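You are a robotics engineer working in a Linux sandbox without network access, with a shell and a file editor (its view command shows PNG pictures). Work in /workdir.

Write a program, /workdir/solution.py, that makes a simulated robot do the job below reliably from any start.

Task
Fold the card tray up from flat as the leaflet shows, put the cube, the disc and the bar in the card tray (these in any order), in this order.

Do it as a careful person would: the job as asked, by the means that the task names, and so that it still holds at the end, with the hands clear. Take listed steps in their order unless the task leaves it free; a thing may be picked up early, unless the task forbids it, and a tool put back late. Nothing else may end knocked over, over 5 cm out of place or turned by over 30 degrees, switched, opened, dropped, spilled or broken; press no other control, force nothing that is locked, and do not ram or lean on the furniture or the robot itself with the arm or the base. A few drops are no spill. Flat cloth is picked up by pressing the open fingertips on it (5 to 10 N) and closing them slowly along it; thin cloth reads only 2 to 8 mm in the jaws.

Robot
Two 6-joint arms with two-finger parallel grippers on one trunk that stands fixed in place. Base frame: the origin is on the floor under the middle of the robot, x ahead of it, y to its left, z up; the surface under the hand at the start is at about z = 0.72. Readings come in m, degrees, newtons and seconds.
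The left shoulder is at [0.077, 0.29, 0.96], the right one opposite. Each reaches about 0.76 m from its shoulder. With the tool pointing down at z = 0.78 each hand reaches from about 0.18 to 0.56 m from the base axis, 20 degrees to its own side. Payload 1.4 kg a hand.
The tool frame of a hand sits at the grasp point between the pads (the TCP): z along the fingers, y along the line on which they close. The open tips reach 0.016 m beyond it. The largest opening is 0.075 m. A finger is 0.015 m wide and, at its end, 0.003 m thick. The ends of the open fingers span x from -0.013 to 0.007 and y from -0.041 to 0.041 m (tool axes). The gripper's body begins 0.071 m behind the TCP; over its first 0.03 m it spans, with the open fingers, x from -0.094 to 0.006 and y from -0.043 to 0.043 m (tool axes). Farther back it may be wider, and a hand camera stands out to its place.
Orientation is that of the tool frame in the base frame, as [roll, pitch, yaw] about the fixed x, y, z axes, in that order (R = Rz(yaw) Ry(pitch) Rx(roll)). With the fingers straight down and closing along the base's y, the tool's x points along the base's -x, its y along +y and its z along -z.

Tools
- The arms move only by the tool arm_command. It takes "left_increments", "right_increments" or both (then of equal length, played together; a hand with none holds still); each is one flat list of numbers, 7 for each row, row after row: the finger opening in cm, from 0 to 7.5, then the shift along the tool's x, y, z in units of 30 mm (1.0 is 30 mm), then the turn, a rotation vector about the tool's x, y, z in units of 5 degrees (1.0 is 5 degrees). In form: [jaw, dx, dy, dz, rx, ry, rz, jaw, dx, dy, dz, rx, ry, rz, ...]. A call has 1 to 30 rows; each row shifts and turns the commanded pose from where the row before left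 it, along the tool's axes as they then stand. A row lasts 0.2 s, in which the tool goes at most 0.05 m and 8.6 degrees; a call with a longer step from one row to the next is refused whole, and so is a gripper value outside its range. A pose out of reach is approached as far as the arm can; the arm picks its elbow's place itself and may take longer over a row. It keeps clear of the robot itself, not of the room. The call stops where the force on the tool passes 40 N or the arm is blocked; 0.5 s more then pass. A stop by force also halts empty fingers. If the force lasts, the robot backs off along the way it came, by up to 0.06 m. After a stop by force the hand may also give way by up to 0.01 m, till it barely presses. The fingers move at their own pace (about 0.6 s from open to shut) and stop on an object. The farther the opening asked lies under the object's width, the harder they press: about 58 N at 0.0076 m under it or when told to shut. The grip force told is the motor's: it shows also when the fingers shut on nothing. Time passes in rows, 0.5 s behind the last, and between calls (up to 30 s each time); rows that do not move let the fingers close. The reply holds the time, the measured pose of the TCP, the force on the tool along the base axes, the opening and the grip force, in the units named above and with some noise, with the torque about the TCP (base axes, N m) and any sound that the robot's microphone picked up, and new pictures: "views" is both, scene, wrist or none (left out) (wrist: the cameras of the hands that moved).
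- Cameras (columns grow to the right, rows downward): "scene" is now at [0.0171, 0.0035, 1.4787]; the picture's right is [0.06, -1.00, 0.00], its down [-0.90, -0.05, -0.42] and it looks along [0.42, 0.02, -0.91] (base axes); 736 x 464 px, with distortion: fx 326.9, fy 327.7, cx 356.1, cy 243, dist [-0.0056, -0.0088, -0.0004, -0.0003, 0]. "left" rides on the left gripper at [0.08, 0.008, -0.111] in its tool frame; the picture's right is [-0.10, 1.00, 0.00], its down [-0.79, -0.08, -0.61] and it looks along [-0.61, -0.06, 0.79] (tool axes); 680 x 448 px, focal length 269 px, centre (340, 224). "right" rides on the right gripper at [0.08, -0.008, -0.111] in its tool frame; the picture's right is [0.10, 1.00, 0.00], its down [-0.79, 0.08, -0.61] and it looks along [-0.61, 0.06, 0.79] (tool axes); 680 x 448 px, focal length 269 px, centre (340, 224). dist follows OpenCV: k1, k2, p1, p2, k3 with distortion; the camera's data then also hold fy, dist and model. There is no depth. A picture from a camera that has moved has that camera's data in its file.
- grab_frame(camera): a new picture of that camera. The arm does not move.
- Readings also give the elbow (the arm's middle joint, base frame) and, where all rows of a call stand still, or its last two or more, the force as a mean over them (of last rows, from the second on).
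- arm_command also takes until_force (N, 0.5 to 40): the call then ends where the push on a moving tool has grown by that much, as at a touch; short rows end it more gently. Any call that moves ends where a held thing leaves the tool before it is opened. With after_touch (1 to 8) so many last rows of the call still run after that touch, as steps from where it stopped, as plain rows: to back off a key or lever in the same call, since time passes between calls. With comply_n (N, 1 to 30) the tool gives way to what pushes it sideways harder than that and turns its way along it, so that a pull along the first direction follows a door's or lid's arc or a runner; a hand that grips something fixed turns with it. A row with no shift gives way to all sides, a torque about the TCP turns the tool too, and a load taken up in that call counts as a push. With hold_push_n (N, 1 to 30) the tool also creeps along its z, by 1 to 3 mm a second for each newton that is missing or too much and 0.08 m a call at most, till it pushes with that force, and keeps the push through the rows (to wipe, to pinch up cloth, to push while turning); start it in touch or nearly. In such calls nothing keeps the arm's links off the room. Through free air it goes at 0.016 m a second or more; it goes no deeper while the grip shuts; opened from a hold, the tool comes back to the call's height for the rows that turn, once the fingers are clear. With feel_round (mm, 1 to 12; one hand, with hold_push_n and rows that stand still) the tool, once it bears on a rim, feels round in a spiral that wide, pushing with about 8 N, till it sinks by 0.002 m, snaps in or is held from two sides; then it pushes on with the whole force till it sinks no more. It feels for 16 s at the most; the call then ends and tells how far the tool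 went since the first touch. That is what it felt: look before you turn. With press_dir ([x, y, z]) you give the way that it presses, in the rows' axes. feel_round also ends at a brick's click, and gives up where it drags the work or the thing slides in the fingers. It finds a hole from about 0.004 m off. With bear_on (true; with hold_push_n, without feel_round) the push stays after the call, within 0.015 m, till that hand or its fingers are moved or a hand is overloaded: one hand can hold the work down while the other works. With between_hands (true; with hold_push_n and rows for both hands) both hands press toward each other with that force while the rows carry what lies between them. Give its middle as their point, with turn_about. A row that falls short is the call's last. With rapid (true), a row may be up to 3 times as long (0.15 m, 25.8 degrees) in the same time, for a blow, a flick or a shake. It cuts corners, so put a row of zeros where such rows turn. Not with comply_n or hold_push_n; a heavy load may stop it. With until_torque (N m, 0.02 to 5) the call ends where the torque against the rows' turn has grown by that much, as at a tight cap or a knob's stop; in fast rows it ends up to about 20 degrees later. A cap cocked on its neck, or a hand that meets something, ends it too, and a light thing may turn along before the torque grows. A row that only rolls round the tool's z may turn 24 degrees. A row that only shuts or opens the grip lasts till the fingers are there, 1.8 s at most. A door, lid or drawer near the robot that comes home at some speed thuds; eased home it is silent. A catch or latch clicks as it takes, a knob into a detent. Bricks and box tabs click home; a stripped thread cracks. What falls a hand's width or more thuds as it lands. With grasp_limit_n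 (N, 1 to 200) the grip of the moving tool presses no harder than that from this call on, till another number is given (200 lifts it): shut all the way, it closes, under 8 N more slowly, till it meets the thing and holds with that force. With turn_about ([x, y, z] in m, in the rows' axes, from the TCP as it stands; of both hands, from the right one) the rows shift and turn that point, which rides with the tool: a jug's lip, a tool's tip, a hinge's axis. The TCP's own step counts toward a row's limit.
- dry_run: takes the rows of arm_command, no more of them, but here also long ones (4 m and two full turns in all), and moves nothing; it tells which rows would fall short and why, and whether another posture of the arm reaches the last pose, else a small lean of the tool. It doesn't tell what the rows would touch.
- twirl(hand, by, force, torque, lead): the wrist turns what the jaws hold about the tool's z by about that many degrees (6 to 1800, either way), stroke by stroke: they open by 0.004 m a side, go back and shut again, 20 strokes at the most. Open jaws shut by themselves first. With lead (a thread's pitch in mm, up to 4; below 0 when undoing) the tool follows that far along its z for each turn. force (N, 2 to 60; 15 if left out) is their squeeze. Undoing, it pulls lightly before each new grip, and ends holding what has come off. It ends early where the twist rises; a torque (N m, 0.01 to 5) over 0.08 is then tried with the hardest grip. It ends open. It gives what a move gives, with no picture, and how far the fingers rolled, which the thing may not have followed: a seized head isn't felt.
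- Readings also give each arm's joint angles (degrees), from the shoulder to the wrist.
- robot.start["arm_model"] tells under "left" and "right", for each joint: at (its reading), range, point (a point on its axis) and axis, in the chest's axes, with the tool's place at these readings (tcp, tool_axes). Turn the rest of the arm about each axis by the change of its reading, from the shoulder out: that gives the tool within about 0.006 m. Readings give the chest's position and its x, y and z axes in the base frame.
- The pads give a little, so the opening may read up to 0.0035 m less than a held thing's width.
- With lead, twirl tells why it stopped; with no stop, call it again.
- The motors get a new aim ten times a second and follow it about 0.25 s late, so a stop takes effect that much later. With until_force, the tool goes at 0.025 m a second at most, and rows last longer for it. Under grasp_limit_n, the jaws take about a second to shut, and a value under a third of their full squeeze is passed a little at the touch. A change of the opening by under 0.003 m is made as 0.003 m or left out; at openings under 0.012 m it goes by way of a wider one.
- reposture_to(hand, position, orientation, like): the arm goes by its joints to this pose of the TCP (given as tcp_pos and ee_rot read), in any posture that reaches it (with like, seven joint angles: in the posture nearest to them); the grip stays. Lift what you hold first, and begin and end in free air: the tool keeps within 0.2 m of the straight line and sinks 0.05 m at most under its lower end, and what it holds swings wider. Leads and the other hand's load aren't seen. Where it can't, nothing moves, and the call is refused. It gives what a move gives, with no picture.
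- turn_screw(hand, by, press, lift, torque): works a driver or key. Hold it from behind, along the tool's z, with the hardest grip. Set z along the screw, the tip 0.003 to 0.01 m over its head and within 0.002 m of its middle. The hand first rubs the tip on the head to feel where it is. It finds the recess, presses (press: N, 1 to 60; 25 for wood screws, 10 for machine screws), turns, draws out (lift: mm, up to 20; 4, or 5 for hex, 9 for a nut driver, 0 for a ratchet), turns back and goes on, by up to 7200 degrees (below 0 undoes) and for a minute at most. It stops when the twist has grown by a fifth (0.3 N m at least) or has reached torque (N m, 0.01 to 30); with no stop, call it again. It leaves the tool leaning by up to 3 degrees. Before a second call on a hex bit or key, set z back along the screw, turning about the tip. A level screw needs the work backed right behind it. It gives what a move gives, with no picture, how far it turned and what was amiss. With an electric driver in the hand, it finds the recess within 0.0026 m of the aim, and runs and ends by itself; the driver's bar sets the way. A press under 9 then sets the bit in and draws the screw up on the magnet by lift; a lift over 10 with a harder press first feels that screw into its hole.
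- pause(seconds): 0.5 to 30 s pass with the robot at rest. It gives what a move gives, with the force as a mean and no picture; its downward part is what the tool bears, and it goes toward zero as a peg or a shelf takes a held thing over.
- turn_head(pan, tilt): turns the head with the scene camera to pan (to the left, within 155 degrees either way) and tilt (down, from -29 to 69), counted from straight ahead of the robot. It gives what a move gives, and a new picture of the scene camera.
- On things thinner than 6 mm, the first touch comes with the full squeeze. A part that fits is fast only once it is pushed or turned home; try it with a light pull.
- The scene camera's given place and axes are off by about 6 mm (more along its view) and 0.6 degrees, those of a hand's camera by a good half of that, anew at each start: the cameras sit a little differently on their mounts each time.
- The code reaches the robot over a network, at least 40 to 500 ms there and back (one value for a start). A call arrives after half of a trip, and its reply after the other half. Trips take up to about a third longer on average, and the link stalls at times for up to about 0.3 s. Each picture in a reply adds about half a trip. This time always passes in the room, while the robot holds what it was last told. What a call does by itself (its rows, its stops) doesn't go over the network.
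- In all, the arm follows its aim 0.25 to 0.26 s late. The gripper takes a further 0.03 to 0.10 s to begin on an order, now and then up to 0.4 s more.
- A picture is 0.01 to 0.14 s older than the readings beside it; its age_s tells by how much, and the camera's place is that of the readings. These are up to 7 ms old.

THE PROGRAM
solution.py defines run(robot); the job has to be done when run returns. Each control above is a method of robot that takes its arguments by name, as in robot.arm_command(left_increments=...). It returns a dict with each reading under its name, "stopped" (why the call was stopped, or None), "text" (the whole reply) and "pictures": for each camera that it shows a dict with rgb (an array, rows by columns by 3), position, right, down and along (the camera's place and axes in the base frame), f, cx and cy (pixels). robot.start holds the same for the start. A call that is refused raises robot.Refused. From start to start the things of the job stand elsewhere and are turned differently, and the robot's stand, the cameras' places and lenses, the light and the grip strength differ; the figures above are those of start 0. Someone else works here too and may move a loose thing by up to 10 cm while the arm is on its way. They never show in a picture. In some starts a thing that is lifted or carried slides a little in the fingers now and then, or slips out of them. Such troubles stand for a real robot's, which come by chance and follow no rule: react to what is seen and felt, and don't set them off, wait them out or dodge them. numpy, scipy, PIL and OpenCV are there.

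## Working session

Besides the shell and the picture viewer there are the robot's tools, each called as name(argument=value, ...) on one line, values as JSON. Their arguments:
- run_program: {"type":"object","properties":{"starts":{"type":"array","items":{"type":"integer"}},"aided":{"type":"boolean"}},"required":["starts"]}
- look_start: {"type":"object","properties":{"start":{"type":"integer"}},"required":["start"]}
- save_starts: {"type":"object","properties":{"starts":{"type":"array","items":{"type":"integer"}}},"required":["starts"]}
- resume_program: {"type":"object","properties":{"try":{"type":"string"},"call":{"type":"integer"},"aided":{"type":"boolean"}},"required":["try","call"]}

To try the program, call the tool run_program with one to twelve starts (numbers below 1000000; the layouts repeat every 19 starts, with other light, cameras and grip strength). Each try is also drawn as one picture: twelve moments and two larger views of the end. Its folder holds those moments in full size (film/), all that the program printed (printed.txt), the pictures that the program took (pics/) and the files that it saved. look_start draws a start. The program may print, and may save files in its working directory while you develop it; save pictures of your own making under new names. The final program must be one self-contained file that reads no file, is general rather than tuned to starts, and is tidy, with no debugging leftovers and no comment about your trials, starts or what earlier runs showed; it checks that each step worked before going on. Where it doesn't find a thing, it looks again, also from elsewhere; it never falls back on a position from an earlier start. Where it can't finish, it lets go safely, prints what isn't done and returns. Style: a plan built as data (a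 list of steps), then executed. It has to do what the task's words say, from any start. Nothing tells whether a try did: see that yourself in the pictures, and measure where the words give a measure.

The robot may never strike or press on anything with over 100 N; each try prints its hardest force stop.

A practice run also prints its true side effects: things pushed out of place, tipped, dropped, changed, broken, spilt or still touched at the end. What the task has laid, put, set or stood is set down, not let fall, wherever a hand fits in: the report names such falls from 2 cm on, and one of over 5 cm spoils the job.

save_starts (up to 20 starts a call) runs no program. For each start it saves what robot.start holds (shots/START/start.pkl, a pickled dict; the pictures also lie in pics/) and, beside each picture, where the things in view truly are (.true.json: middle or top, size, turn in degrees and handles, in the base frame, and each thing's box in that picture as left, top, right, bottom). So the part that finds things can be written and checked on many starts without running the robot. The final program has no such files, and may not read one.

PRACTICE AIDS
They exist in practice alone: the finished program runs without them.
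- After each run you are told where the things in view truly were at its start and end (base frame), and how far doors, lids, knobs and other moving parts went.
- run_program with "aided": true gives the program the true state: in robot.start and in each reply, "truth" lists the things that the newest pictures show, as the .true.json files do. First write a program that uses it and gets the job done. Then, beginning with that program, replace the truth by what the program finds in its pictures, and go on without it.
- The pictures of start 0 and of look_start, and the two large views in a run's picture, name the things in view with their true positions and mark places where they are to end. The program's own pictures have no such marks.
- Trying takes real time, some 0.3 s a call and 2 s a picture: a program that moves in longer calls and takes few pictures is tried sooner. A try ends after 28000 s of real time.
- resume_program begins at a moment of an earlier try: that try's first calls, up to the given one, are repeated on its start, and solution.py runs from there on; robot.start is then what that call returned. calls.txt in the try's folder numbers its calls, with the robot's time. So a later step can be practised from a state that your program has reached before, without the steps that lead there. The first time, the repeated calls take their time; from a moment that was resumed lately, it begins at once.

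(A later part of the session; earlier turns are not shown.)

```bash
cd /workdir/dev && cat f3*.py f4*.py
```

```text
# ---------------------------------------------------------------------------------------------------- seeing

class View:
    """A picture with its camera. In its hue, grey is 0, the table is near -1 and the card near +1.

    The camera's colour cast is judged from the hues of all its pictures so far, which are counted in tally.
    """

    def __init__(self, picture, tally):
        self.pos = np.array(picture['position'], float)
        self.R = Rotation.from_matrix(np.array([picture[k] for k in ('right', 'down', 'along')]).T).as_matrix()
        self.f = np.array([picture['f'], picture.get('fy', picture['f'])])
        self.c = np.array([picture['cx'], picture['cy']]) - 0.5
        self.dist, self.zoom = picture.get('dist'), self.f[0] * 0.005 / (self.pos[2] - TABLE)     # pixels for 5 mm
        smooth = cv2.GaussianBlur(picture['rgb'].astype(np.float32), (0, 0), 0.7)
        self.light = smooth.mean(2)
        hue = (smooth[..., 0] - smooth[..., 2]) / (smooth[..., 0] + smooth[..., 2] + 8)
        tally += np.convolve(np.histogram(hue[self.light > 40], len(tally), (-0.505, 0.505))[0], [1, 2, 3, 2, 1], 'same')
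        cast = max(range(-10, 16), key=lambda k: tally[29 + k] * (tally[72 + k] + 100)) / 100
        self.hue = (hue - cast) / 0.215
        self.open = np.ones(hue.shape, np.float32)

    def project(self, points, pos=None, R=None):
        d = (points - (self.pos if pos is None else pos)) @ (self.R if R is None else R)
        z = np.maximum(d[..., 2], 0.02)
        x, y = d[..., 0] / z, d[..., 1] / z
        if self.dist is not None:
            k1, k2, p1, p2, k3 = self.dist
            r = np.minimum(x * x + y * y, 3.0)
            g = 1 + r * (k1 + r * (k2 + r * k3))
            x, y = x * g + 2 * p1 * x * y + p2 * (r + 2 * x * x), y * g + p1 * (r + 2 * y * y) + 2 * p2 * x * y
        return np.stack([x, y], -1) * self.f + self.c

    @staticmethod
    def at(image, uv):
        return map_coordinates(image, [uv[..., 1], uv[..., 0]], order=1)

    def from_above(self, image, xs, ys, height=0.0):
        points = grid(xs, ys, [TABLE + height])
        return self.at(image, self.project(points)).reshape(len(xs), len(ys))

    def hide(self, centres, radii):
        """Leaves out what these balls cover."""
        depths = (centres - self.pos) @ self.R[:, 2]
        for uv, radius, depth in zip(self.project(centres), radii, depths):
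            if depth > radius + 0.03:
                cv2.circle(self.open, tuple(int(k) for k in uv), int(1.1 * self.f[0] * radius / depth), 0, -1)

    def hide_shelf(self):
        """Leaves out what lies behind the robot's own shelf."""
        rays = np.insert((np.dstack(np.indices(self.hue.shape)[::-1]) - self.c) / self.f, 2, 1, -1) @ self.R.T
        for z in SHELF.centre[2] + SHELF.half[2] * np.array(SIGNS):
            self.open[(rays[..., 2] < 0) & (self.pos[0] + (z - self.pos[2]) * rays[..., 0] / np.minimum(rays[..., 2], -1e-3) < SHELF.half[0])] = 0

    def outline(self, thing, points=None):
        """The thing's silhouette, and for each of its solids the corners that bound it."""
        uv = self.project(thing.points() if points is None else points).astype(np.float32)
        mask, hulls = np.zeros(self.hue.shape, np.uint8), []
        for solid in thing.solids():
            hulls.append(solid[cv2.convexHull(uv[solid], returnPoints=False)[:, 0]])
            cv2.fillConvexPoly(mask, (uv[hulls[-1]] * 16).astype(np.int32), 1, shift=4)
        return mask, hulls

    def card(self):
        return np.clip((self.hue - 0.2) / 0.7, -1, 1) * self.open

    def paper(self):
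        white = self.light > 1.35 * np.median(self.light[self.hue < -0.6])
        return np.where(self.hue > 0.5, 0.2, np.where(white & (self.hue > -0.5), 1, -0.7)).astype(np.float32) * self.open

    def grey(self):
        return np.clip((0.55 - np.abs(self.hue)) / 0.3, -1, 1).astype(np.float32)

    def part(self, kind):
        """Evidence of a black or a light grey part."""
        small = cv2.resize(self.light, None, fx=1 / self.zoom, fy=1 / self.zoom, interpolation=cv2.INTER_AREA).astype(np.uint8)
        shade = self.light / (cv2.resize(cv2.medianBlur(small, 31), self.light.shape[::-1]) + 1.0)
        grey, black = self.grey(), np.minimum(0.72 + 0.3 * np.minimum(self.hue, 0) - shade, 0.6 - self.hue) / 0.15
        evidence = np.maximum(black, np.minimum(grey, (1 - shade) / 0.15)) if kind.black else np.minimum(grey, -black)
        return np.clip(evidence, -1, 1).astype(np.float32) * self.open

    def without(self, boxes):
        """A mask of what these boxes leave free."""
        mask = np.ones(self.hue.shape, np.uint8)
        for box in boxes:
            uv = self.project(box.centre + cuboid(*box.half + 0.003) @ box.axes.T)
            cv2.fillConvexPoly(mask, cv2.convexHull(uv.astype(np.int32)), 0)
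        return mask


def table_top(view):
    """The part of the table top that the view shows, as a convex hull."""
    xs, ys = np.arange(0.1, 1.0, 0.005), np.arange(-0.7, 0.5, 0.005)
    hue = view.from_above(view.hue * view.open, xs, ys)
    coloured = cv2.morphologyEx((np.abs(hue) > 0.55).astype(np.uint8), cv2.MORPH_CLOSE, np.ones((3, 3)))
    labels = cv2.connectedComponents(cv2.morphologyEx(coloured, cv2.MORPH_OPEN, np.ones((5, 5))))[1]
    blue = (hue < -0.55) & (labels > 0)
    if blue.sum() < 1000:
        raise Trouble('the table is not in view')
    return Table(grid(xs, ys)[(blue & (labels == np.bincount(labels[blue]).argmax())).ravel()])


def covered(evidence, thing, points=None):
    """How much evidence the thing's silhouette covers, over pairs of a view and an image of evidence."""
    points, total = thing.points() if points is None else points, 0.0
    for view, image in evidence:
        mask = view.outline(thing, points)[0]
        total += cv2.mean(image, mask)[0] * cv2.countNonZero(mask)
    return total


def fitness(view, image):
    """Scores things by the evidence that they cover. Only their faces count against them."""
    fitting, against = [(view, np.maximum(image, 0) / 2)], [(view, np.minimum(image, 0) + np.maximum(image, 0) / 2)]
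    return lambda thing: covered(fitting, thing) + covered(against, thing, thing.face())


def climb(score, thing, sizes=(16, 8, 4, 2, 1)):
    """Shifts and turns a thing in ever smaller steps while its score grows."""
    best, lever = score(thing), norm(thing.corners()[:, :2]).max()
    for size in sizes:
        for _ in range(12):
            before = best
            for step, sign in product((*thing.frame.R.T[:2] / 1000, UP * 70 / lever), SIGNS):
                trial = thing.changed(sign * size * step)
                best, thing = max((best, thing), (score(trial), trial), key=lambda pair: pair[0])
            if best == before:
                break
    return thing


def sample(evidence, tray, spreads):
    """Draws trays around a guess, and again around the best of them, until they agree on what covers most evidence."""
    rng, size = np.random.default_rng(0), 3 + len(spreads)
    best = rng.normal(size=(100, size)) * 0.6
    best[0] = 0
    for _ in range(12):
        drawn = np.vstack([best[:5], rng.multivariate_normal(best.mean(0), 1.3 * np.cov(best.T) + 1e-3 * np.eye(size), 120)])
        best = drawn[np.argsort([30 * x @ x - covered(evidence, varied(tray, spreads, x)) for x in drawn])[:25]]
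    return varied(tray, spreads, best[0])


def varied(tray, spreads, x):
    """The tray shifted, turned and bent by multiples of what is to be expected."""
    return tray.changed(x[:3] * (0.015, 0.015, 5), {c: tray.angles[c] + k * spread for k, (c, spread) in zip(x[3:], spreads.items())})


def search(view, image, thing, span, yaws):
    """Slides the thing's silhouette, seen from above, over the evidence.

    Gives the thing at its best place and its score there: 1 if it covers evidence alone and has none around it.
    """
    extent, (x0, y0, _) = thing.corners(), thing.frame.pose
    cell, half, height = norm(extent).max() / 40000 + 0.001, 52, extent[:, 2].mean() / 1000
    steps, near = (np.arange(-n, n + 1) * cell for n in (half + round(span / cell), half))
    inner, outer = (view.from_above(i, x0 + steps, y0 + steps, height) for i in (image, view.grey() if isinstance(thing, Part) else image))
    found = []
    for yaw in yaws:
        turned = thing.changed(UP * yaw)
        shape, face = (view.from_above(view.outline(turned, points)[0].astype(np.float32), x0 + near, y0 + near, height)
                       for points in (turned.points(), turned.face()))
        rim = cv2.dilate(shape, np.ones((7, 7))) - shape
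        scores = (0.55 * cv2.matchTemplate(inner, face / (face.sum() + 1), cv2.TM_CCORR)
                  - 0.45 * cv2.matchTemplate(outer, rim / (rim.sum() + 1), cv2.TM_CCORR))
        _, score, _, (j, i) = cv2.minMaxLoc(scores)
        found.append((turned.changed((steps[i + half], steps[j + half], 0)), score))
    return max(found, key=lambda pair: pair[1])


def locate(view, image, thing, span, yaws):
    """Searches, searches again from the place found, which changes the perspective, and climbs."""
    thing, score = search(view, image, search(view, image, thing, span, yaws)[0], 0.03, (-4, 0, 4))
    return climb(fitness(view, image), thing, sizes=(8, 4, 2, 1)), score


def trace(view, tray, reach):
    """Finds the card's edge in a picture near its expected silhouette.

    Gives the weights of the tray's corners for each point of the edge, where each point was seen, the edge's normal
    there, and the number of points that should have been seen.
    """
    points = tray.points()
    (mask, hulls), corners = view.outline(tray), view.project(points)
    weights, normals, one = [], [], np.eye(len(points))
    for hull in hulls:
        for a, b in zip(hull, np.roll(hull, -1)):
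            count = int(norm(points[b] - points[a]) / 0.007)
            share = ((np.arange(count) + 1) / (count + 1))[:, None]
            weights.append(one[a] * (1 - share) + one[b] * share)
            normals.append(np.tile(unit(corners[b] - corners[a])[::-1] * (1, -1), (count, 1)))
    weights, normals = np.concatenate(weights), np.concatenate(normals)
    uv = view.project(weights @ points)
    free = np.all([(view.at(mask.astype(np.float32), uv + k * normals) < 0.1) & (view.at(view.open, uv + k * normals) > 0.9)
                   for k in (2, 4, 6)], 0)
    weights, normals, uv = weights[free], normals[free], uv[free]
    s = np.arange(-reach - 3, reach + 3.1, 0.5)
    hue = view.at(view.hue, uv[:, None] + s[None, :, None] * normals[:, None])
    inner, outer, step, s = hue[:, :-12], hue[:, 12:], hue[:, 4:-8] - hue[:, 8:-4], s[6:-6]
    score = step * ((inner > 0.6) & (outer < 0.3)) * (1 - 0.5 * (s / (reach + 1)) ** 2)
    i, k = np.arange(len(uv)), score.argmax(1)
    near = np.clip(k[:, None] + np.arange(-3, 4), 0, len(s) - 1)
    slope = np.maximum(step[i[:, None], near], 1e-3) ** 2
    shift = (slope * s[near]).sum(1) / slope.sum(1)
    found = score[i, k] > 0.35
    return weights[found], (uv + shift[:, None] * normals)[found], normals[found], len(uv)


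def refine(views, tray, spreads, reaches=(8, 5, 3, 3)):
    """Fits the tray's place and creases to its edges; gives it with the share of its edge that was seen in place."""
    posed, x = partial(varied, tray, spreads), np.zeros(3 + len(spreads))

    def misses(x):
        points = posed(x).points()
        return np.concatenate([((view.project(weights @ points) - seen) * normals).sum(1)
                               for view, (weights, seen, normals, _) in zip(views, traces)] + [2 * x])

    for reach in reaches:
        traces = [trace(view, posed(x), reach) for view in views]
        x = least_squares(misses, x, loss='soft_l1', f_scale=max(0.6, reach / 5), diff_step=None, max_nfev=8).x
    return posed(x), (np.abs(misses(x)[:-len(x)]) < 2).sum() / max(40, sum(t[3] for t in traces))


def fit_tray(views, tray, outcomes, span, yaws):
    """The tray that fits the views best, near its last place and with any of the outcomes; the last view shows it whole."""
    angles, evidence = tray.angles, [(view, view.card()) for view in views]
    spreads = {c: 2 for c in angles if abs(angles[c]) > 5} | {c: 4 for c in angles if c[0] == 'ear' and angles['wall', c[2]] > 57}
    spreads |= {c: 12 for c in angles if c[0] == 'wall' and angles[c] > 57} | dict.fromkeys(outcomes[0], 20)
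    spreads = {c: spread for c, spread in spreads.items() if c not in tray.fixed()}
    found = [climb(partial(covered, evidence), search(*evidence[-1], tray.changed(0, outcome), span, yaws)[0], sizes=(4, 2)) for outcome in outcomes]
    loose = {crease: spread for crease, spread in spreads.items() if spread > 5}
    return refine(views, sample(evidence, max(found, key=partial(covered, evidence)), loose), spreads)


def fingertip(light, guess):
    """Where the dark point of a finger lies in a picture, within some pixels of a guess."""
    zoom, half = 4, 26
    u0, v0 = np.round(guess).astype(int) - half
    patch = cv2.resize(light[v0:v0 + 2 * half, u0:u0 + 2 * half], None, fx=zoom, fy=zoom, interpolation=cv2.INTER_CUBIC)
    dark, bright = np.percentile(patch, 4), np.percentile(patch, 60)
    for _ in range(2):
        labels, boxes = cv2.connectedComponentsWithStats((patch < (dark + bright) / 2).astype(np.uint8))[1:3]
        rising = [k for k in range(1, len(boxes)) if boxes[k, 1] + boxes[k, 3] == len(patch) and boxes[k, 1] > 0]
        if not rising or bright < 1.25 * dark:
            return None
        finger = labels == max(rising, key=lambda k: boxes[k, 4])
        top = finger.any(1).argmax()
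        rows, point = finger[top + 4 * zoom:top + 10 * zoom], slice(top + 20 * zoom)
        if not len(rows) or not 3 * zoom < rows.sum(1).mean() < 16 * zoom:
            return None
        grown, shrunk = (f(finger.astype(np.uint8), np.ones((5 * zoom, 5 * zoom))) > 0 for f in (cv2.dilate, cv2.erode))
        dark = np.median(patch[point][shrunk[point]]) if shrunk[point].any() else dark
        bright = np.median(patch[~grown])
    u = np.nonzero(finger[top + 2 * zoom:top + 6 * zoom])[1].mean()
    return np.array([u0 + (u + 0.5) / zoom - 0.5, v0 + top / zoom - 0.5])


# ---------------------------------------------------------------------------------------------------- the arms

OPEN = 75.0
TIP = np.array([0.005, 0.0, 0.016])                 # between the points of the fingers, in tool axes
# Balls (x, y, z, radius) that cover the left hand, in tool axes: the finger on its +y side, shut, and its body.
FINGER = np.array([(0.001, 0.003, 0.011, 0.004), (-0.005, 0.006, -0.004, 0.009), (-0.015, 0.008, -0.025, 0.016),
                   (-0.027, 0.008, -0.046, 0.022)])
BODY = np.array([(0.087, 0.008, -0.122, 0.019), (0.045, 0, -0.125, 0.014), (-0.044, 0, -0.09, 0.04),
                 (-0.044, 0, -0.13, 0.04), (-0.044, 0, -0.18, 0.04),
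                 *[(x, y, -0.066, 0.012) for x in (-0.005, -0.045, -0.085) for y in (-0.053, 0.053)]])
WRIST = np.array([(0, 0, -0.071, 0.05), (-0.067, 0, 0, 0.038)])
RADII = np.concatenate([FINGER[:, 3], FINGER[:, 3], BODY[:, 3], WRIST[:, 3], [0.045] * 3])
FINGERS = 2 * len(FINGER)
SWING = {'left': (-90, 4), 'right': (-45, 90)}      # the arms stay in front of the robot
PARKED = {'left': np.array([-10.0, -22, 122, 68, 90, 0]), 'right': np.array([-25.0, -22, 122, 68, 90, 0])}


class Chain:
    """The six joints of an arm, sized from the model that the robot gives. Takes one pose or arrays of them."""
    USED = [0, 1, 3, 4, 5, 6]

    def __init__(self, start, hand):
        model, chest = start['arm_model'][hand], UP * round(start['chest position'][2], 3)
        sense = np.array([np.sign(model['axis'][0][2]), 1, 1, 1, 1, 1])
        q = np.array(model['at'])[self.USED] * sense
        self.range = np.sort(np.array(model['range'])[self.USED] * sense[:, None])
        self.range[0] = SWING[hand]
        points = np.array(model['point'])[self.USED] + chest
        self.foot = np.array([*points[0, :2], points[1, 2]])
        shoulder, elbow, wrist, centre = (points[1:5] - self.foot) @ rz(q[0])
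        self.out, self.upper, self.fore = shoulder[0], norm(elbow - shoulder), norm(wrist - elbow)
        self.bend = atan2(*(wrist - elbow)[::2]) - q[1] - q[2]
        self.drop, self.hand = (centre - wrist) @ ry(q[1:4].sum())[:, 2], np.zeros(3)
        self.hand = np.array(model['tool_axes']) @ (model['tcp'] + chest - self.forward(q)[0])

    def forward(self, q):
        """The TCP, the tool's axes, the places of shoulder, elbow, wrist and wrist centre, and the wrist's axes."""
        q = np.moveaxis(q, -1, 0)
        swing = rz(q[0])
        places = [self.foot + self.out * swing[..., 0]]
        for length, angle in ((self.upper, q[1]), (self.fore, q[1] + q[2] + self.bend), (self.drop, q[1:4].sum(0))):
            link = swing @ ry(angle)
            places.append(places[-1] + length * link[..., 2])
        R = link @ rx(q[4] - 90) @ rz(q[5])
        return places[-1] + R @ self.hand, R, np.stack(places, -2), link

    def inverse(self, p, R):
        """The joint angles for a pose, and a measure of the reach that is left (below 0: out of reach)."""
        centre = p - R @ self.hand - self.foot
        swing = atan2(centre[..., 1], centre[..., 0])
        M = rz(-swing) @ R
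        pitch = atan2(M[..., 0, 2], M[..., 2, 2]) % 360
        r = norm(centre[..., :2]) - self.out - self.drop * sin(pitch)
        z = centre[..., 2] - self.drop * cos(pitch)
        stretch = (r * r + z * z - self.upper ** 2 - self.fore ** 2) / (2 * self.upper * self.fore)
        elbow = np.degrees(np.arccos(np.clip(stretch, -1, 1)))
        lift = atan2(r, z) - atan2(self.fore * sin(elbow), self.upper + self.fore * cos(elbow))
        q = np.stack([swing, lift, elbow - self.bend, pitch - lift - elbow + self.bend,
                      np.degrees(np.arccos(np.clip(M[..., 1, 2], -1, 1))), atan2(M[..., 1, 0], M[..., 1, 1])], -1)
        return q, (1 - stretch) * 120

    def sag_torques(self, q):
        """What the arm's weight puts on its second to fifth joint."""
        _, R, places, link = self.forward(q)
        centres = np.concatenate([(places[..., 1:, :] + places[..., :-1, :]) / 2,
                                  places[..., 3:, :] + 0.11 * R[..., None, :, 2]], -2)
        borne = np.triu(np.ones((4, 4))) * (15, 10, 8, 7)
        levers = borne @ centres - borne.sum(1)[:, None] * places
        axes = link.swapaxes(-1, -2)[..., [1, 1, 1, 0], :]
        return axes[..., 1] * levers[..., 0] - axes[..., 0] * levers[..., 1]


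class Arm:
    """Turns an arm's readings into true poses, and true poses into aims.

    Its errors are the joints' offsets, the shift and tilt of its foot, the sag of four joints, and the shift and turn of
    its camera.
    """
    USUAL = np.concatenate([np.zeros(11), [0.04, 0.08, 0.5, 0.5], np.zeros(6)])
    SPREAD = np.array([1.5] * 3 + [2.5] * 3 + [0.005] * 3 + [0.8] * 2 + [0.04, 0.08, 0.4, 0.5] + [0.004] * 3 + [0.35] * 3)

    def __init__(self, start, hand):
        self.hand, self.chain, self.errors = hand, Chain(start, hand), self.USUAL
        self.body = BODY[:, :3] * (1, 1 if hand == 'left' else -1, 1)
        self.read(start)
        self.halt()
        self.jaw, self.tally = min(self.width, OPEN), np.zeros(101)
        self.lens = self.view(start['pictures'][hand]).mount

    def read(self, reply):
        R = Rotation.from_euler('xyz', reply[f'{self.hand}_ee_rot'], degrees=True).as_matrix()
        self.q = self.chain.inverse(np.array(reply[f'{self.hand}_tcp_pos']), R)[0]
        self.push, self.grip = reply[f'{self.hand}_ft_force'][2], reply[f'{self.hand}_grip_force']
        self.width = reply[f'{self.hand}_gripper_width'] * 1000

    def halt(self):
        """Notes that the robot holds the arm where it is. What it is told otherwise is the aim, plus slack and lead."""
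        self.aim = self.told = self.q
        self.slack = self.lead = np.zeros(6)

    def joint_errors(self, errors, torques):
        return errors[:6] + (errors[11:15] * torques) @ np.eye(6)[1:5]

    def true(self, q, errors=None, torques=None):
        """What the chain gives, where it truly is at these joint readings."""
        errors = self.errors if errors is None else errors
        bent = self.joint_errors(errors, self.chain.sag_torques(q) if torques is None else torques)
        p, R, places, link = self.chain.forward(q + bent)
        tilt, foot = rot([*errors[9:11], 0]), self.chain.foot
        return (p - foot) @ tilt.T + foot + errors[6:9], tilt @ R, (places - foot) @ tilt.T + foot + errors[6:9], tilt @ link

    def solve(self, p, R):
        """The joint aims for true poses of the TCP, and the degrees that they have to spare."""
        tilt, foot = rot([*self.errors[9:11], 0]), self.chain.foot
        q, spare = self.chain.inverse((p - foot - self.errors[6:9]) @ tilt + foot, tilt.T @ R)
        q = q - self.joint_errors(self.errors, self.chain.sag_torques(q))
        return q, np.minimum(spare, self.spare(q))

    def spare(self, q):
        return np.minimum(q - self.chain.range[:, 0], self.chain.range[:, 1] - q).min(-1)

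    def tip(self, q):
        p, R = self.true(q)[:2]
        return p + R @ TIP, R

    def balls(self, q, jaw):
        """The centres of the balls that cover hand and forearm."""
        p, R, places, link = self.true(q)
        finger = FINGER[:, :3] + np.multiply.outer(jaw, [(0, 0.0005, 0)])
        hand = [p[..., None, :] + part @ R.swapaxes(-1, -2) for part in (finger, finger * (1, -1, 1), self.body)]
        wrist = places[..., 3:, :] + WRIST[:, :3] @ link.swapaxes(-1, -2)
        forearm = np.array([(3, 0), (2, 1), (1, 2)]) / 3 @ places[..., 1:3, :]
        return np.concatenate([*hand, wrist, forearm], -2)

    def room(self, q, jaw, boxes, others=None):
        """How many mm the arm keeps from the robot, from boxes and from the other arm's balls; 0 if its hand touches the table."""
        balls = self.balls(q, jaw)
        gaps = [(balls[..., FINGERS:, 2] - RADII[FINGERS:]).min(-1) > TABLE - 0.001]
        gaps += [(box.distance(balls) - RADII).min(-1) - 0.01 for box in (SHELF, *SHOULDERS)]
        gaps += [(box.distance(balls) - RADII).min(-1) for box in boxes]
        if others is not None:
            gaps.append((norm(balls[..., None, :] - others[..., None, :, :]) - RADII - RADII[:, None]).min((-1, -2)) - 0.012)
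        return np.min(gaps, 0) * 1000

    def view(self, picture):
        """A view of the hand's camera, from where that camera truly is."""
        view, (p, R) = View(picture, self.tally), self.chain.forward(self.q)[:2]
        view.q, view.torques, view.width = self.q, self.chain.sag_torques(self.q), self.width
        view.mount = R.T @ (view.pos - p), R.T @ view.R
        view.pos, view.R = self.camera(view, self.errors)
        return view

    @staticmethod
    def mount(view, errors):
        return view.mount[0] + errors[15:18], rot(errors[18:21]) @ view.mount[1]

    def camera(self, view, errors):
        p, R = self.true(view.q, errors, view.torques)[:2]
        pos, axes = self.mount(view, errors)
        return p + R @ pos, R @ axes

    def fingertips(self, view, errors):
        """Where the hand's camera should see the points of the fingers."""
        return view.project(np.array([TIP + (0, side * (view.width / 2000 + 0.0025), 0) for side in SIGNS]), *self.mount(view, errors))


class Head:
    """The scene camera. Its errors are a shift and a turn."""
    USUAL, SPREAD = np.zeros(6), np.array([0.005, 0.005, 0.008, 0.5, 0.5, 0.5])

    def __init__(self):
        self.errors, self.tally = self.USUAL, np.zeros(101)

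    def view(self, picture):
        view = View(picture, self.tally)
        view.mount = view.pos, view.R
        view.pos, view.R = self.camera(view, self.errors)
        return view

    @staticmethod
    def camera(view, errors):
        return view.mount[0] + errors[:3], rot(errors[3:]) @ view.mount[1]


def calibrate(edges, tips, tray):
    """Fits the errors of arms and head, and the blank's place, to edges (carrier, view, trace) and fingertips (arm, view, pixels).

    Gives the blank and how many pixels the edges of each view still miss it by.
    """
    carriers = list(dict.fromkeys(carrier for carrier, _, _ in edges))
    ends = np.cumsum([3] + [len(carrier.USUAL) for carrier in carriers])

    def unpack(x):
        shift, *parts = np.split(x, ends[:-1])
        return {c: c.USUAL + c.SPREAD * part for c, part in zip(carriers, parts)}, tray.changed(shift * (0.02, 0.02, 2))

    def edge_misses(errors, moved):
        points = moved.points()
        return [((view.project(weights @ points, *carrier.camera(view, errors[carrier])) - seen) * normals).sum(1)
                for carrier, view, (weights, seen, normals, _) in edges]

    def misses(x):
        errors, moved = unpack(x)
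        fingers = [5 * (arm.fingertips(view, errors[arm]) - seen).ravel() for arm, view, seen in tips if arm in errors]
        return np.concatenate([5 * m / (1 + m * m / 4) ** 0.25 / len(m) ** 0.5 for m in edge_misses(errors, moved)] + fingers + [x])

    errors, moved = unpack(least_squares(misses, np.zeros(ends[-1]), method='lm', max_nfev=14 * ends[-1], ftol=1e-4).x)
    for carrier in carriers:
        carrier.errors = errors[carrier]
    return moved, np.array([np.median(np.abs(m)) for m in edge_misses(errors, moved)])
```

```bash
cd /workdir/dev && cat f5*.py f6*.py
```

```text
# ---------------------------------------------------------------------------------------------------- moving

FIRM = 200                                          # the grip without a limit
FRICTION = np.array([0.07, 0.22, 0.12, 0.42, 0.4, 0.5])     # the degrees by which the joints trail what they are told
STIFFNESS = 2.5                                     # N for each mm that a hand is aimed below what it bears on


@dataclass
class Stop:
    """A waypoint in a thing's frame."""
    place: tuple                # of the point between the fingertips
    R: np.ndarray               # the tool's axes
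    gap: float                  # the opening, in mm
    finger: int = 0             # with 1 or -1, place is that of the fingertip on this side
    pace: float = 22            # mm for each row on the way here; a degree counts as 3 mm
    rest: int = 0               # rows that stand still here
    grip: float = 0             # the fingers shut with this force; gap is then only what is expected
    squeeze: float = 0          # or they close in steps until they press with this force, and then stay as they are
    press: float = 0            # the hand bears down with this force
    wait: float = 0             # seconds to stay here
    settle: bool = False        # the hand is brought exactly here, in free air
    centre: bool = False        # the stops that follow shift to where the shut fingers have found the card
    until_click: bool = False   # left out once the tabs have clicked

    def tcp(self):
        return self.place - self.R @ (TIP * 1000 + (0, self.finger * (self.gap / 2 + 1), 0))

    def moved(self, shift, R):
        return replace(self, place=R @ self.place + shift, R=R @ self.R)


def placed(stops, frame):
    """The TCP's places and axes in the world at these stops; for an array of frames, a row of them for each."""
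    return frame.world([stop.tcp() for stop in stops]), frame.R[..., None, :, :] @ np.array([stop.R for stop in stops])


class Hands:
    """Moves the arms, one at a time, and takes pictures."""

    def __init__(self, robot):
        self.robot, self.heard, self.mover = robot, [], None
        self.arms = [Arm(robot.start, hand) for hand in HANDS]
        self.cameras = {'scene': Head(), **dict(zip(HANDS, self.arms))}

    def other(self, arm):
        return self.arms[arm is self.arms[0]]

    def call(self, control, **arguments):
        try:
            reply = getattr(self.robot, control)(**arguments)
        except self.robot.Refused as refusal:
            raise Trouble(str(refusal))
        if 'left_tcp_pos' in reply:
            for arm in self.arms:
                arm.read(reply)
        self.heard += ['click'] * reply['text'].count('click')
        return reply

    def view(self, camera):
        """A new picture, without what the arms hide."""
        view = self.cameras[camera].view(self.call('grab_frame', camera=camera)['pictures'][camera])
        view.hide_shelf()
        for arm in self.arms:
            view.hide(arm.balls(arm.q, arm.width), RADII + 0.003)
        return view

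    def play(self, arm, rows, limit=FIRM, free=True, **options):
        """Plays rows of six joint aims and an opening, making up for friction if the joints are free to follow.

        Fingers that are not told to grip may lose touch on the way.
        """
        self.mover = arm
        while len(rows):
            chunk, rows = rows[:30], rows[30:]
            slacks = list(accumulate(np.diff(chunk[:, :6], axis=0, prepend=[arm.aim]), initial=arm.slack,
                                     func=lambda slack, step: np.clip(slack + step * free, -FRICTION, FRICTION)))[1:]
            told = chunk[:, :6] + slacks + arm.lead
            p, R = arm.chain.forward(np.vstack([arm.told, told]))[:2]
            back = R[:-1].swapaxes(1, 2)
            steps = np.column_stack([chunk[:, 6] / 10, apply(back, np.diff(p, axis=0)) / 0.03, rotvec(back @ R[1:]) / 5])
            options[f'{arm.hand}_increments'] = steps.round(6).ravel().tolist()
            reply, other = self.call('arm_command', grasp_limit_n=limit, **options), self.other(arm)
            arm.aim, arm.jaw, arm.told, arm.slack, bearing = chunk[-1, :6], chunk[-1, 6], told[-1], slacks[-1], other.aim
            for halted in self.arms if reply['stopped'] else [arm] if 'out of reach' in reply['text'] else []:
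                halted.halt()
            slipped = re.search(r'row (\d+).*left the tool', reply['stopped'] or '')
            if slipped and arm.jaw:
                self.play(other, np.array([[*bearing, other.jaw]]))
                self.mover, rows = arm, np.vstack([chunk[int(slipped[1]) - 1:], rows])
            elif arm.aim is arm.q:
                raise Trouble(f'the {arm.hand} arm was held up: {reply["stopped"] or "out of reach"}')

    def line(self, arm, start, p, R, stop):
        """The rows from an earlier row straight to a pose of the TCP."""
        (p0, R0), jaw = arm.true(np.array(start[:6]))[:2], start[6] or stop.gap
        turning = rotvec(R @ R0.T)
        count = int(1 + max(max(1000 * norm(p - p0), 3 * norm(turning)) / stop.pace, norm(turning) / 6.5))
        share = np.minimum(np.arange(1, count + stop.rest + 1) / count, 1)[:, None]
        q, spare = arm.solve(p0 + share * (p - p0), Rotation.from_rotvec(share * turning, degrees=True).as_matrix() @ R0)
        if spare.min() < -3:
            raise Trouble(f'the {arm.hand} hand cannot reach')
        return np.hstack([q, (jaw + share * (stop.gap - jaw) * (not stop.squeeze)) * (not stop.grip)])

    def settle(self, arm):
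        """Leads the joints by what they fall short of their aims."""
        for _ in range(3):
            if norm(arm.tip(arm.q)[0] - arm.tip(arm.aim)[0]) > 0.0015:
                arm.lead = np.clip(arm.lead + 0.8 * (arm.aim - arm.q), -2.5, 2.5)
                self.play(arm, np.tile([*arm.aim, arm.jaw], (3, 1)))

    def bear(self, arm, p, R, stop, sink):
        """Aims deeper or less deep below a pose until the hand presses as it should; gives that depth."""
        stiffness = STIFFNESS
        for _ in range(6):
            missing = stop.press - arm.push
            if abs(missing) > 3:
                sink += np.clip(missing / stiffness, -5, 5) / 1000
                self.play(arm, self.line(arm, [*arm.aim, arm.jaw], p - UP * sink, R, replace(stop, rest=0)), stop.grip or FIRM, free=False)
                stiffness *= 1.6 if missing * (stop.press - arm.push) < 0 else 1
        return sink

    def follow(self, arm, frame, stops):
        """Goes from stop to stop in straight lines, in as few calls as what is to be felt and done there allows."""
        rows, sink, shift = [], 0.0, 0.0
        for before, stop, following, p, R in zip(stops[:1] + stops, stops, stops[1:] + [None], *placed(stops, frame)):
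            if stop.until_click and len(self.heard) > 1:
                continue
            p = p + shift
            rows.append(self.line(arm, rows[-1][-1] if rows else [*arm.aim, arm.jaw], p - UP * sink * (stop.press > 0), R, stop))
            if not (following is None or stop.press or stop.wait or stop.settle or stop.grip > before.grip or stop.grip > following.grip):
                continue
            self.play(arm, np.concatenate(rows), stop.grip or FIRM)
            rows = []
            if stop.grip and stop.gap and not stop.gap * 0.3 < arm.width < stop.gap + 8:
                raise Trouble(f'the {arm.hand} hand does not hold what it should')
            if stop.settle:
                self.settle(arm)
            if stop.press:
                sink = self.bear(arm, p, R, stop, sink)
            while stop.squeeze > before.squeeze and arm.jaw > stop.gap + (2 if arm.grip > stop.squeeze else -4):
                self.play(arm, np.array([[*arm.aim, arm.jaw - 3.2]]))
            if stop.wait:
                self.call('pause', seconds=stop.wait)
            if stop.centre:
                shift = shift + R[:, 1] * (R[:, 1] @ (arm.tip(arm.q)[0] - arm.tip(arm.aim)[0]))

    def travel(self, arm, goal, jaw, boxes):
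        """Goes by the joints to an aim, by way of another where something is in the way."""
        other = self.other(arm)
        room = partial(arm.room, jaw=max(jaw, arm.width), boxes=boxes + [TOP], others=other.balls(other.q, other.width))
        share = np.linspace(0, 1, 16)[:, None]
        wanted = np.minimum(20, np.concatenate([room(arm.aim) - 2 + 40 * share, room(goal) - 2 + 40 * share[::-1]])[:, 0])
        detours = np.random.default_rng(0).normal(size=(400, 6)) * np.linspace(0, 1, 400)[:, None] * (30, 30, 30, 30, 15, 40)
        for via in (arm.aim + goal) / 2 + detours:
            way = np.concatenate([arm.aim + share * (via - arm.aim), via + share * (goal - via)])
            if arm.spare(via) > min(3, arm.spare(arm.aim)) and np.all(room(way) >= wanted):
                break
        else:
            raise Trouble(f'the {arm.hand} arm finds no free way')
        p, R = arm.chain.forward(way)[:2]
        lengths = np.maximum(norm(np.diff(p, axis=0)) / 0.035, norm(rotvec(R[:-1].swapaxes(1, 2) @ R[1:])) / 6.5)
        lengths = np.maximum(lengths, np.abs(np.diff(way, axis=0)).max(1) / 6)
        marks = np.cumsum(np.r_[0, lengths + 1e-9])
        steps = np.r_[np.linspace(0, marks[-1], int(marks[-1]) + 2)[1:], marks[-1], marks[-1]]
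        self.play(arm, np.column_stack([*[np.interp(steps, marks, joint) for joint in way.T], np.full(len(steps), jaw)]))
        if norm(arm.true(arm.q)[0] - arm.true(goal)[0]) > 0.025:
            raise Trouble(f'the {arm.hand} arm did not get there')

    def withdraw(self, arm):
        """Sets down what a hand may hold, opens it a little and draws it back out of the work."""
        here, R = arm.tip(arm.q)
        if arm.jaw == 0 and arm.width > 1.5:
            with suppress(Trouble):
                down = self.line(arm, [*arm.aim, 0], here * (1, 1, 0) + UP * TABLE - R @ TIP, R, Stop(here, R, 0, pace=4, grip=FIRM))
                self.play(arm, down, until_force=8)
            here, R = arm.tip(arm.q)
        loose = Stop(WORLD.local(here), R, np.clip(arm.width + 14, 30, OPEN), rest=4)
        self.follow(arm, WORLD, [loose])
        for way in (-R[:, 2], UP, unit(UP - R[:, 2] + unit(arm.chain.foot - here))) if loose.place[2] < 120 else ():
            with suppress(Trouble):
                return self.follow(arm, WORLD, [replace(loose, place=loose.place + way * (130 - loose.place[2]), pace=12, rest=0)])


# ---------------------------------------------------------------------------------------------------- the folds
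# Each fold is a list of stops in the tray's frame; those at an end are written for the end at +x.
# A crease springs back to about 0.6 of the angle that it is held at, so each is taken well past square.

SQUARE = 82                                         # a wall that rests at this angle is creased enough


def on_wall(side, x, radius, angle):
    return np.array([x, side * (SIDE + radius * cos(angle)), CARD / 2 + radius * sin(angle)])


def along_wall(side, angle, axes):
    """The tool's axes with the fingers parallel to a long wall at this angle."""
    return rx(side * (angle - 90)) @ axes


def pinch_stops(side, x, y, axes):
    """Makes stops for the inner fingertip at a place on the base, with the hand rolled inward."""
    inner = -side * int(np.sign(axes[1, 1]))
    return lambda z, roll, gap, **more: Stop((x, side * y, z), rx(side * roll) @ axes, gap, inner, **more)


def pry(side, angle, x, axes):
    """Pins the base with one fingertip, pinches the wall's edge with the other and rolls the hand."""
    at, near = (pinch_stops(side, x, SIDE - y, axes) for y in (11, 8))
    wide, sure = WALL * cos(angle) + 18, np.interp(angle, (3, 11), (15, 27))
    rolls = [*np.linspace(-3, sure, 2 + int(sure / 10)), sure + 4, sure + 8]
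    return [at(85, -3, wide), at(12 + angle, -3, wide, pace=14, rest=1, settle=True), at(-3, -3, wide, pace=4, press=25),
            *[near(-3, roll, wide - 12, pace=7, press=25, squeeze=10, wait=12 * (roll >= sure)) for roll in rolls],
            near(1, rolls[-1], 72, rest=3), at(15, rolls[-1], 72), at(85, 0, 72)]


def erect(side, angle, x, axes):
    """Slides a finger under the pried wall, grips its faces and turns it over."""
    scoop, outer = np.clip(angle + 35, 59, 85), side * int(np.sign(axes[1, 1]))
    under = np.maximum(on_wall(side, x, 25, angle) + (0, side * 21 * sin(scoop), 1.5 - 21 * cos(scoop)), (-np.inf, -np.inf, 3))
    beside, R = under + (0, side * 10, 0), along_wall(side, scoop, axes)

    def at(radius, angle, gap=CARD, **more):
        return Stop(on_wall(side, x, radius, angle), along_wall(side, angle, axes), gap, **more)

    return [Stop(beside - 95 * R[:, 2], R, 40, outer), Stop(beside + 4 * UP, R, 40, outer, pace=12, rest=1, settle=True),
            Stop(under, R, 20, outer, pace=4, rest=1), at(25, scoop, grip=FIRM, pace=4, rest=3),
            *[at(31, a, grip=FIRM, pace=15, press=10, wait=15 * (a == 122)) for a in (90, 106, 122, 98, 74)],
            at(31, 74, 40, rest=3), at(90, 74, 40)]


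def take_wall(side, angle, x, axes):
    """The stops above a standing wall, around it and gripping it."""
    around = Stop(on_wall(side, x, 26, angle), along_wall(side, angle, axes), 36, pace=12)
    return (replace(around, place=on_wall(side, x, 95, angle), pace=22), replace(around, rest=1, settle=True),
            replace(around, gap=CARD, grip=FIRM, rest=4))


def crease(side, angle, x, axes, angles=(98, 114, 130, 146, 126, 106)):
    """Grips the standing wall and holds it far over for a while."""
    def at(radius, angle, gap=CARD, **more):
        return Stop(on_wall(side, x, radius, angle), along_wall(side, angle, axes), gap, **more)

    return [*take_wall(side, angle, x, axes), *[at(23, a, grip=FIRM, pace=15, wait=30 * (a > 140)) for a in (*angles, 87)],
            at(24, 87, 40, rest=3), at(90, 87, 40)]


def straighten(side, angle, x, axes):
    """Brings back a creased wall that has been pushed outward."""
    return crease(side, angle, x, axes, (96, 96))


def pitch(side, angle, x, axes):
    """Stands the tray on its end panel, which bends that panel's crease, and sets it down again."""
    (above, around, gripping), hinge = take_wall(side, angle, x, axes), np.array([END_CREASES['outer'], 0, 0])
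    tipped = [replace(gripping.moved(hinge - ry(b) @ hinge + UP * b / 40, ry(b)), rest=b in (0, 68)) for b in (17, 34, 51, 68, 51, 34, 17, 0)]
    return [above, around, gripping, *tipped, replace(around, rest=3, settle=False), above]


def swing_ear(side, wall, angle, heading, tilt):
    """Grips an ear lightly and swings it in about its crease."""
    radius = 44 if heading else 38

    def at(angle, gap=CARD, z=28, lean=88, **more):
        upright = rx(side * (lean - 90))
        place = upright @ (radius * cos(angle), -side * radius * sin(angle), z) + (EAR, side * SIDE, CARD / 2)
        return Stop(place, upright @ tool(heading - side * max(angle, 8), tilt), gap, **more)

    return [at(angle, 36, 100, wall), at(angle, 36, lean=wall, pace=12, rest=1, settle=True), at(max(angle, 8), grip=12, pace=5, rest=4),
            *[at(a, grip=12, pace=19, wait=30 * (a == 152)) for a in (*range(32, 153, 24), 132, 112, 90) if a > angle],
            at(90, 30, rest=3), at(90, 30, 100)]


def roll_over(angles, heading, tilt):
    """Raises the end panel, rolls it over the ears with the leading finger and pinches its tabs into their slots."""
    lead, outer = int(sin(heading)), angles[0]

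    def at(x, z, roll, gap, finger=lead, **more):
        return Stop((x, -5 * lead, z), ry(roll) @ tool(heading, tilt), gap, finger, **more)

    if sum(angles[1:]) < 45:
        behind = 116 + 112 * cos(outer)
        stops = [at(behind, 130, 20, 12), at(behind, 111 * sin(outer) - 30, 20, 12, pace=15, rest=1, settle=True)]
        stops += [at(102 + 109 * cos(a), 111 * sin(a) - np.interp(a, (30, 90), (30, 20)), 20, 12, pace=9) for a in np.linspace(outer, 90, 5)]
        stops += [at(92, 91, 20, 40, pace=6), at(83, 89, 20, 40, pace=5), at(75, 84, 20, 40, pace=5), at(69, 77, 20, 40, pace=5),
                  at(66, 68, 20, 46, pace=5), at(65, 59, 20, 48, pace=5)]
    else:                                           # it has sprung back: the other finger raises it, and the top is creased anew
        behind = 112 + 53 * cos(outer)
        stops = [at(behind, 110, 34, 60, -lead), at(behind, 42 * sin(outer), 34, 60, -lead, pace=12, rest=1, settle=True)]
        stops += [at(97 + 48 * cos(a), 3 + 44 * sin(a), 34, 60, -lead, pace=7) for a in np.linspace(outer, 90, 4)]
        stops += [at(97, 54, 34, 15, -lead, pace=4, rest=2), at(97, 36, 34, 15, -lead, pace=3, rest=2, wait=5),
                  at(97, 46, 34, 15, -lead, pace=4), at(97, 40, 25, 44, -lead, pace=4)]
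    stops += [at(64, 50, 15, 47, pace=7), at(66, 41, 10, 44, pace=7), at(68, 24, 4, 38, pace=5), at(68, 9, 0, 34, pace=5, rest=1),
              at(95, 13, 0, 9, 0, grip=35, pace=2.2, rest=3, wait=10, centre=True)]
    for gap in (7.8, 7, 8.4, 6, 7.5):               # a light pinch holds the tabs over their slots and draws them down
        stops += [at(95, 18, 0, 14, 0, rest=4, until_click=True), at(95, 18, 0, gap, 0, rest=4, until_click=True),
                  at(95, 5, 0, gap, 0, pace=1.3, rest=1, wait=1, until_click=True)]
    return stops + [at(95, 10, 0, 35, 0, rest=4), at(95, 85, 0, 35, 0), *lock(heading, tilt)[1:]]


def lock(heading, tilt, x=94):
    """Presses on the rolled end until its tabs click home."""
    at = partial(Stop, R=tool(heading, tilt), gap=0, grip=FIRM)
    y = -3 * sin(heading)
    return [at((x, y, 100)), at((x, y, 66), rest=4, settle=True), at((x, y, 46), pace=4, rest=2, press=27), at((x, y, 100))]


def hold(x, heading, tilt):
    """Holds the tray down with open fingers."""
    at = partial(Stop, R=tool(heading, tilt), gap=40)
    return [at((x, 0, 130)), at((x, 0, 12), pace=15, rest=1), at((x, 0, -3), pace=3, press=22)]


@dataclass
class Work:
    """A piece of work on the tray, with the ways to do it in the order of preference."""
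    folds: list                 # lists of stops for the working hand
    outcomes: list              # the angles that it may leave; first the wanted ones
    holds: tuple = ((),)        # lists of stops for the other hand, if that has to hold the tray
    mark: tuple = None          # the mark that it is to earn for the tray


def at_end(end, ways):
    return [[stop.moved(0, rz(90 - 90 * end)) for stop in stops] for stops in ways]


def stances(tilts, xs=(0, 30, -30, 60, -60)):
    return [(x, tool(heading, tilt)) for tilt, x, heading in product(tilts, xs, (180, 0))]


def between(tray, crease, wanted):
    return [{crease: angle} for angle in np.linspace(wanted, tray.angles[crease], 2 + int(abs(wanted - tray.angles[crease]) / 25))]


def wall_work(tray, side):
    angle, square = tray.angles['wall', side], straighten if ('square', side) in tray.marks else crease
    fold, result = (pry, angle + 13) if angle < 21 else (erect, 72) if angle < 57 else (square, 87)
    folds = [fold(side, angle, *stance) for stance in stances((5, 13, 21, 29))]
    return Work(folds, between(tray, ('wall', side), result), mark=('square', side))


def ear_work(tray, end, side):
    ear = ('ear', end, side)
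    folds = [swing_ear(side * end, tray.angles['wall', side], min(tray.angles[ear], 60), heading, tilt)
             for tilt, heading in product((10, 18, 26), (180, 0))]
    holds = [hold(-132, heading, tilt) for tilt, heading in product((24, 34), (40, -40, 10, -10, 70, -70))]
    return Work(at_end(end, folds), between(tray, ear, 90), at_end(end, holds), ear)


def pitch_work(tray, end):
    folds = [pitch(side * end, tray.angles['wall', side], x, tool(heading, lean * cos(heading)))
             for lean, x, side, heading in product((20, 32, 44), (60, 40), SIGNS, (180, 0))]
    return Work(at_end(end, folds), between(tray, ('outer', end), 31))


def end_work(tray, end):
    creases = [(name, end) for name in END_CREASES]
    folds = [roll_over([tray.angles[c] for c in creases], heading, tilt) for tilt, heading in product((12, 20, 28), (90, -90))]
    holds = [hold(-55, heading, tilt) for tilt, heading in product((29, 22), (20, -20, 0, 40, -40))]
    outcomes = [dict(zip(creases, angles)) for angles in ((90, 90, 90), (52, 56, 37), (50, 3, 3), (31, 0, 0))]
    return Work(at_end(end, folds), outcomes, at_end(end, holds), ('locked', end))


# Each stage gives the works of its kind that can come next, the most urgent first; it is done when there are none.

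def wall_stage(tray, least):
    sides = [side for side in SIGNS if tray.angles['wall', side] < least]
    sides.sort(key=lambda side: (not 4 < tray.angles['wall', side] < 57, ('square', side) in tray.marks))
    return [wall_work(tray, side) for side in sides]


def ear_stage(tray):
    return [ear_work(tray, end, side) for end, side in product(SIGNS, SIGNS)
            if ('ear', end, side) not in tray.fixed() and tray.angles['top', end] < 30]


def end_stage(tray):
    ends = [end for end in SIGNS if ('locked', end) not in tray.marks]
    return (wall_stage(tray, 79) or ear_stage(tray) or [end_work(tray, end) for end in ends if tray.angles['outer', end] > 20]
            or [pitch_work(tray, end) for end in ends])


STAGES = {'stand the long walls up': partial(wall_stage, least=57), 'crease the long walls square': partial(wall_stage, least=SQUARE),
          'swing the ears in': ear_stage, 'roll the ends over and lock their tabs': end_stage}


def ahead(stage, tray, work):
    """This work and those that would follow it from its stage on, if each turns out as wanted."""
    stages = list(STAGES.values())
    while work:
        yield work
        tray = tray.changed(0, work.outcomes[0])
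        tray = tray.marked(work.mark) if min(work.outcomes[0].values()) > SQUARE else tray
        work = next((work for later in stages[stages.index(stage):] for work in later(tray)), None)


# ---------------------------------------------------------------------------------------------------- the grips
# A grip is three stops in a thing's frame: above it, around or just over it, and holding it.

def pressing(x, R):
    """A hold by friction, to slide the flat blank along; it cannot turn it."""
    at = partial(Stop, R=R, gap=70)
    return at((x, 0, 75)), at((x, 0, 11), pace=12, rest=1), at((x, 0, 0), pace=4, press=14)


def tray_grips(tray):
    walls = [(side, tray.angles['wall', side]) for side in SIGNS if tray.angles['wall', side] > 50]
    holds = [take_wall(*wall, *stance) for stance in stances((10, 22, 34), (0, 35, -35)) + stances((0, 15, 30, 42), (55, -55)) for wall in walls]
    slides = [pressing(x, tool(heading, tilt)) for tilt, x, heading in product((5, 20), (0, 40, -40), range(0, 360, 45))]
    return holds + slides * (len(walls) < 2)


def part_grip(part, heading, tilt, spin=0, along=0, play=24):
    """The more the hand leans, the higher it takes the part, so that its camera clears the table."""
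    height = np.interp(tilt, (51, 56), (part.size[2] / 3 - 0.5, part.size[2] - 7))
    around = Stop(rz(heading) @ (tilt / 5 - 4, 0, 0) + (along, 0, height), tool(heading, tilt) @ rz(spin),
                  min(part.size[1] + play, OPEN), pace=10)
    return (replace(around, place=around.place + UP * 65, pace=22), replace(around, rest=1, settle=tilt < 52),
            replace(around, gap=part.size[1], grip=FIRM, rest=5))


def part_grips(part):
    askew = [0] if isinstance(part, Disc) else [0, 15, -15]
    return [part_grip(part, heading + off, tilt)
            for tilt, off, heading in product((0, 12, 24, 34, 44, 51), askew, range(0, 360, max(part.period, 30)))]


def far_grips(part):
    """Grips at the end of the arms' reach, by which a part may turn in the fingers; they only serve to fetch it nearer."""
    headings = sorted(range(0, 360, 5), key=lambda heading: abs(wrap(heading, part.period)))
    if not isinstance(part, Bar):
        return [part_grip(part, heading, tilt, play=OPEN) for tilt, heading in product((44, 51, 55), headings)]
    return [part_grip(part, heading, tilt, spin, -along * np.sign(cos(heading)), 24 if spin else 40)
            for tilt, spin, along in ((44, 0, 22), (51, 0, 24), (55, 0, 26), (57, 25, 28), (57, -25, 28), (60, 25, 30), (60, -25, 30))
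            for heading in headings if abs(wrap(heading, 180)) <= 45]


def carry(grip, start, goal, lift):
    """The stops, in the world's frame, that take a thing from one pose to another."""
    above, around, holding = grip
    poses = np.linspace(start, goal, 2 + int(max(norm(goal[:2] - start[:2]) / 0.04, abs(goal[2] - start[2]) / 20)))

    def at(stop, pose, z=0, **more):
        return replace(stop.moved((*pose[:2] * 1000, z), rz(pose[2])), **more)

    return [*[at(stop, start) for stop in grip], *[at(holding, pose, lift, pace=13 if lift else 7, rest=0) for pose in poses],
            at(holding, goal, lift / 5, pace=13, rest=0), at(holding, goal, pace=4, rest=1), at(around, goal, rest=3, settle=False),
            at(above, goal)]
```

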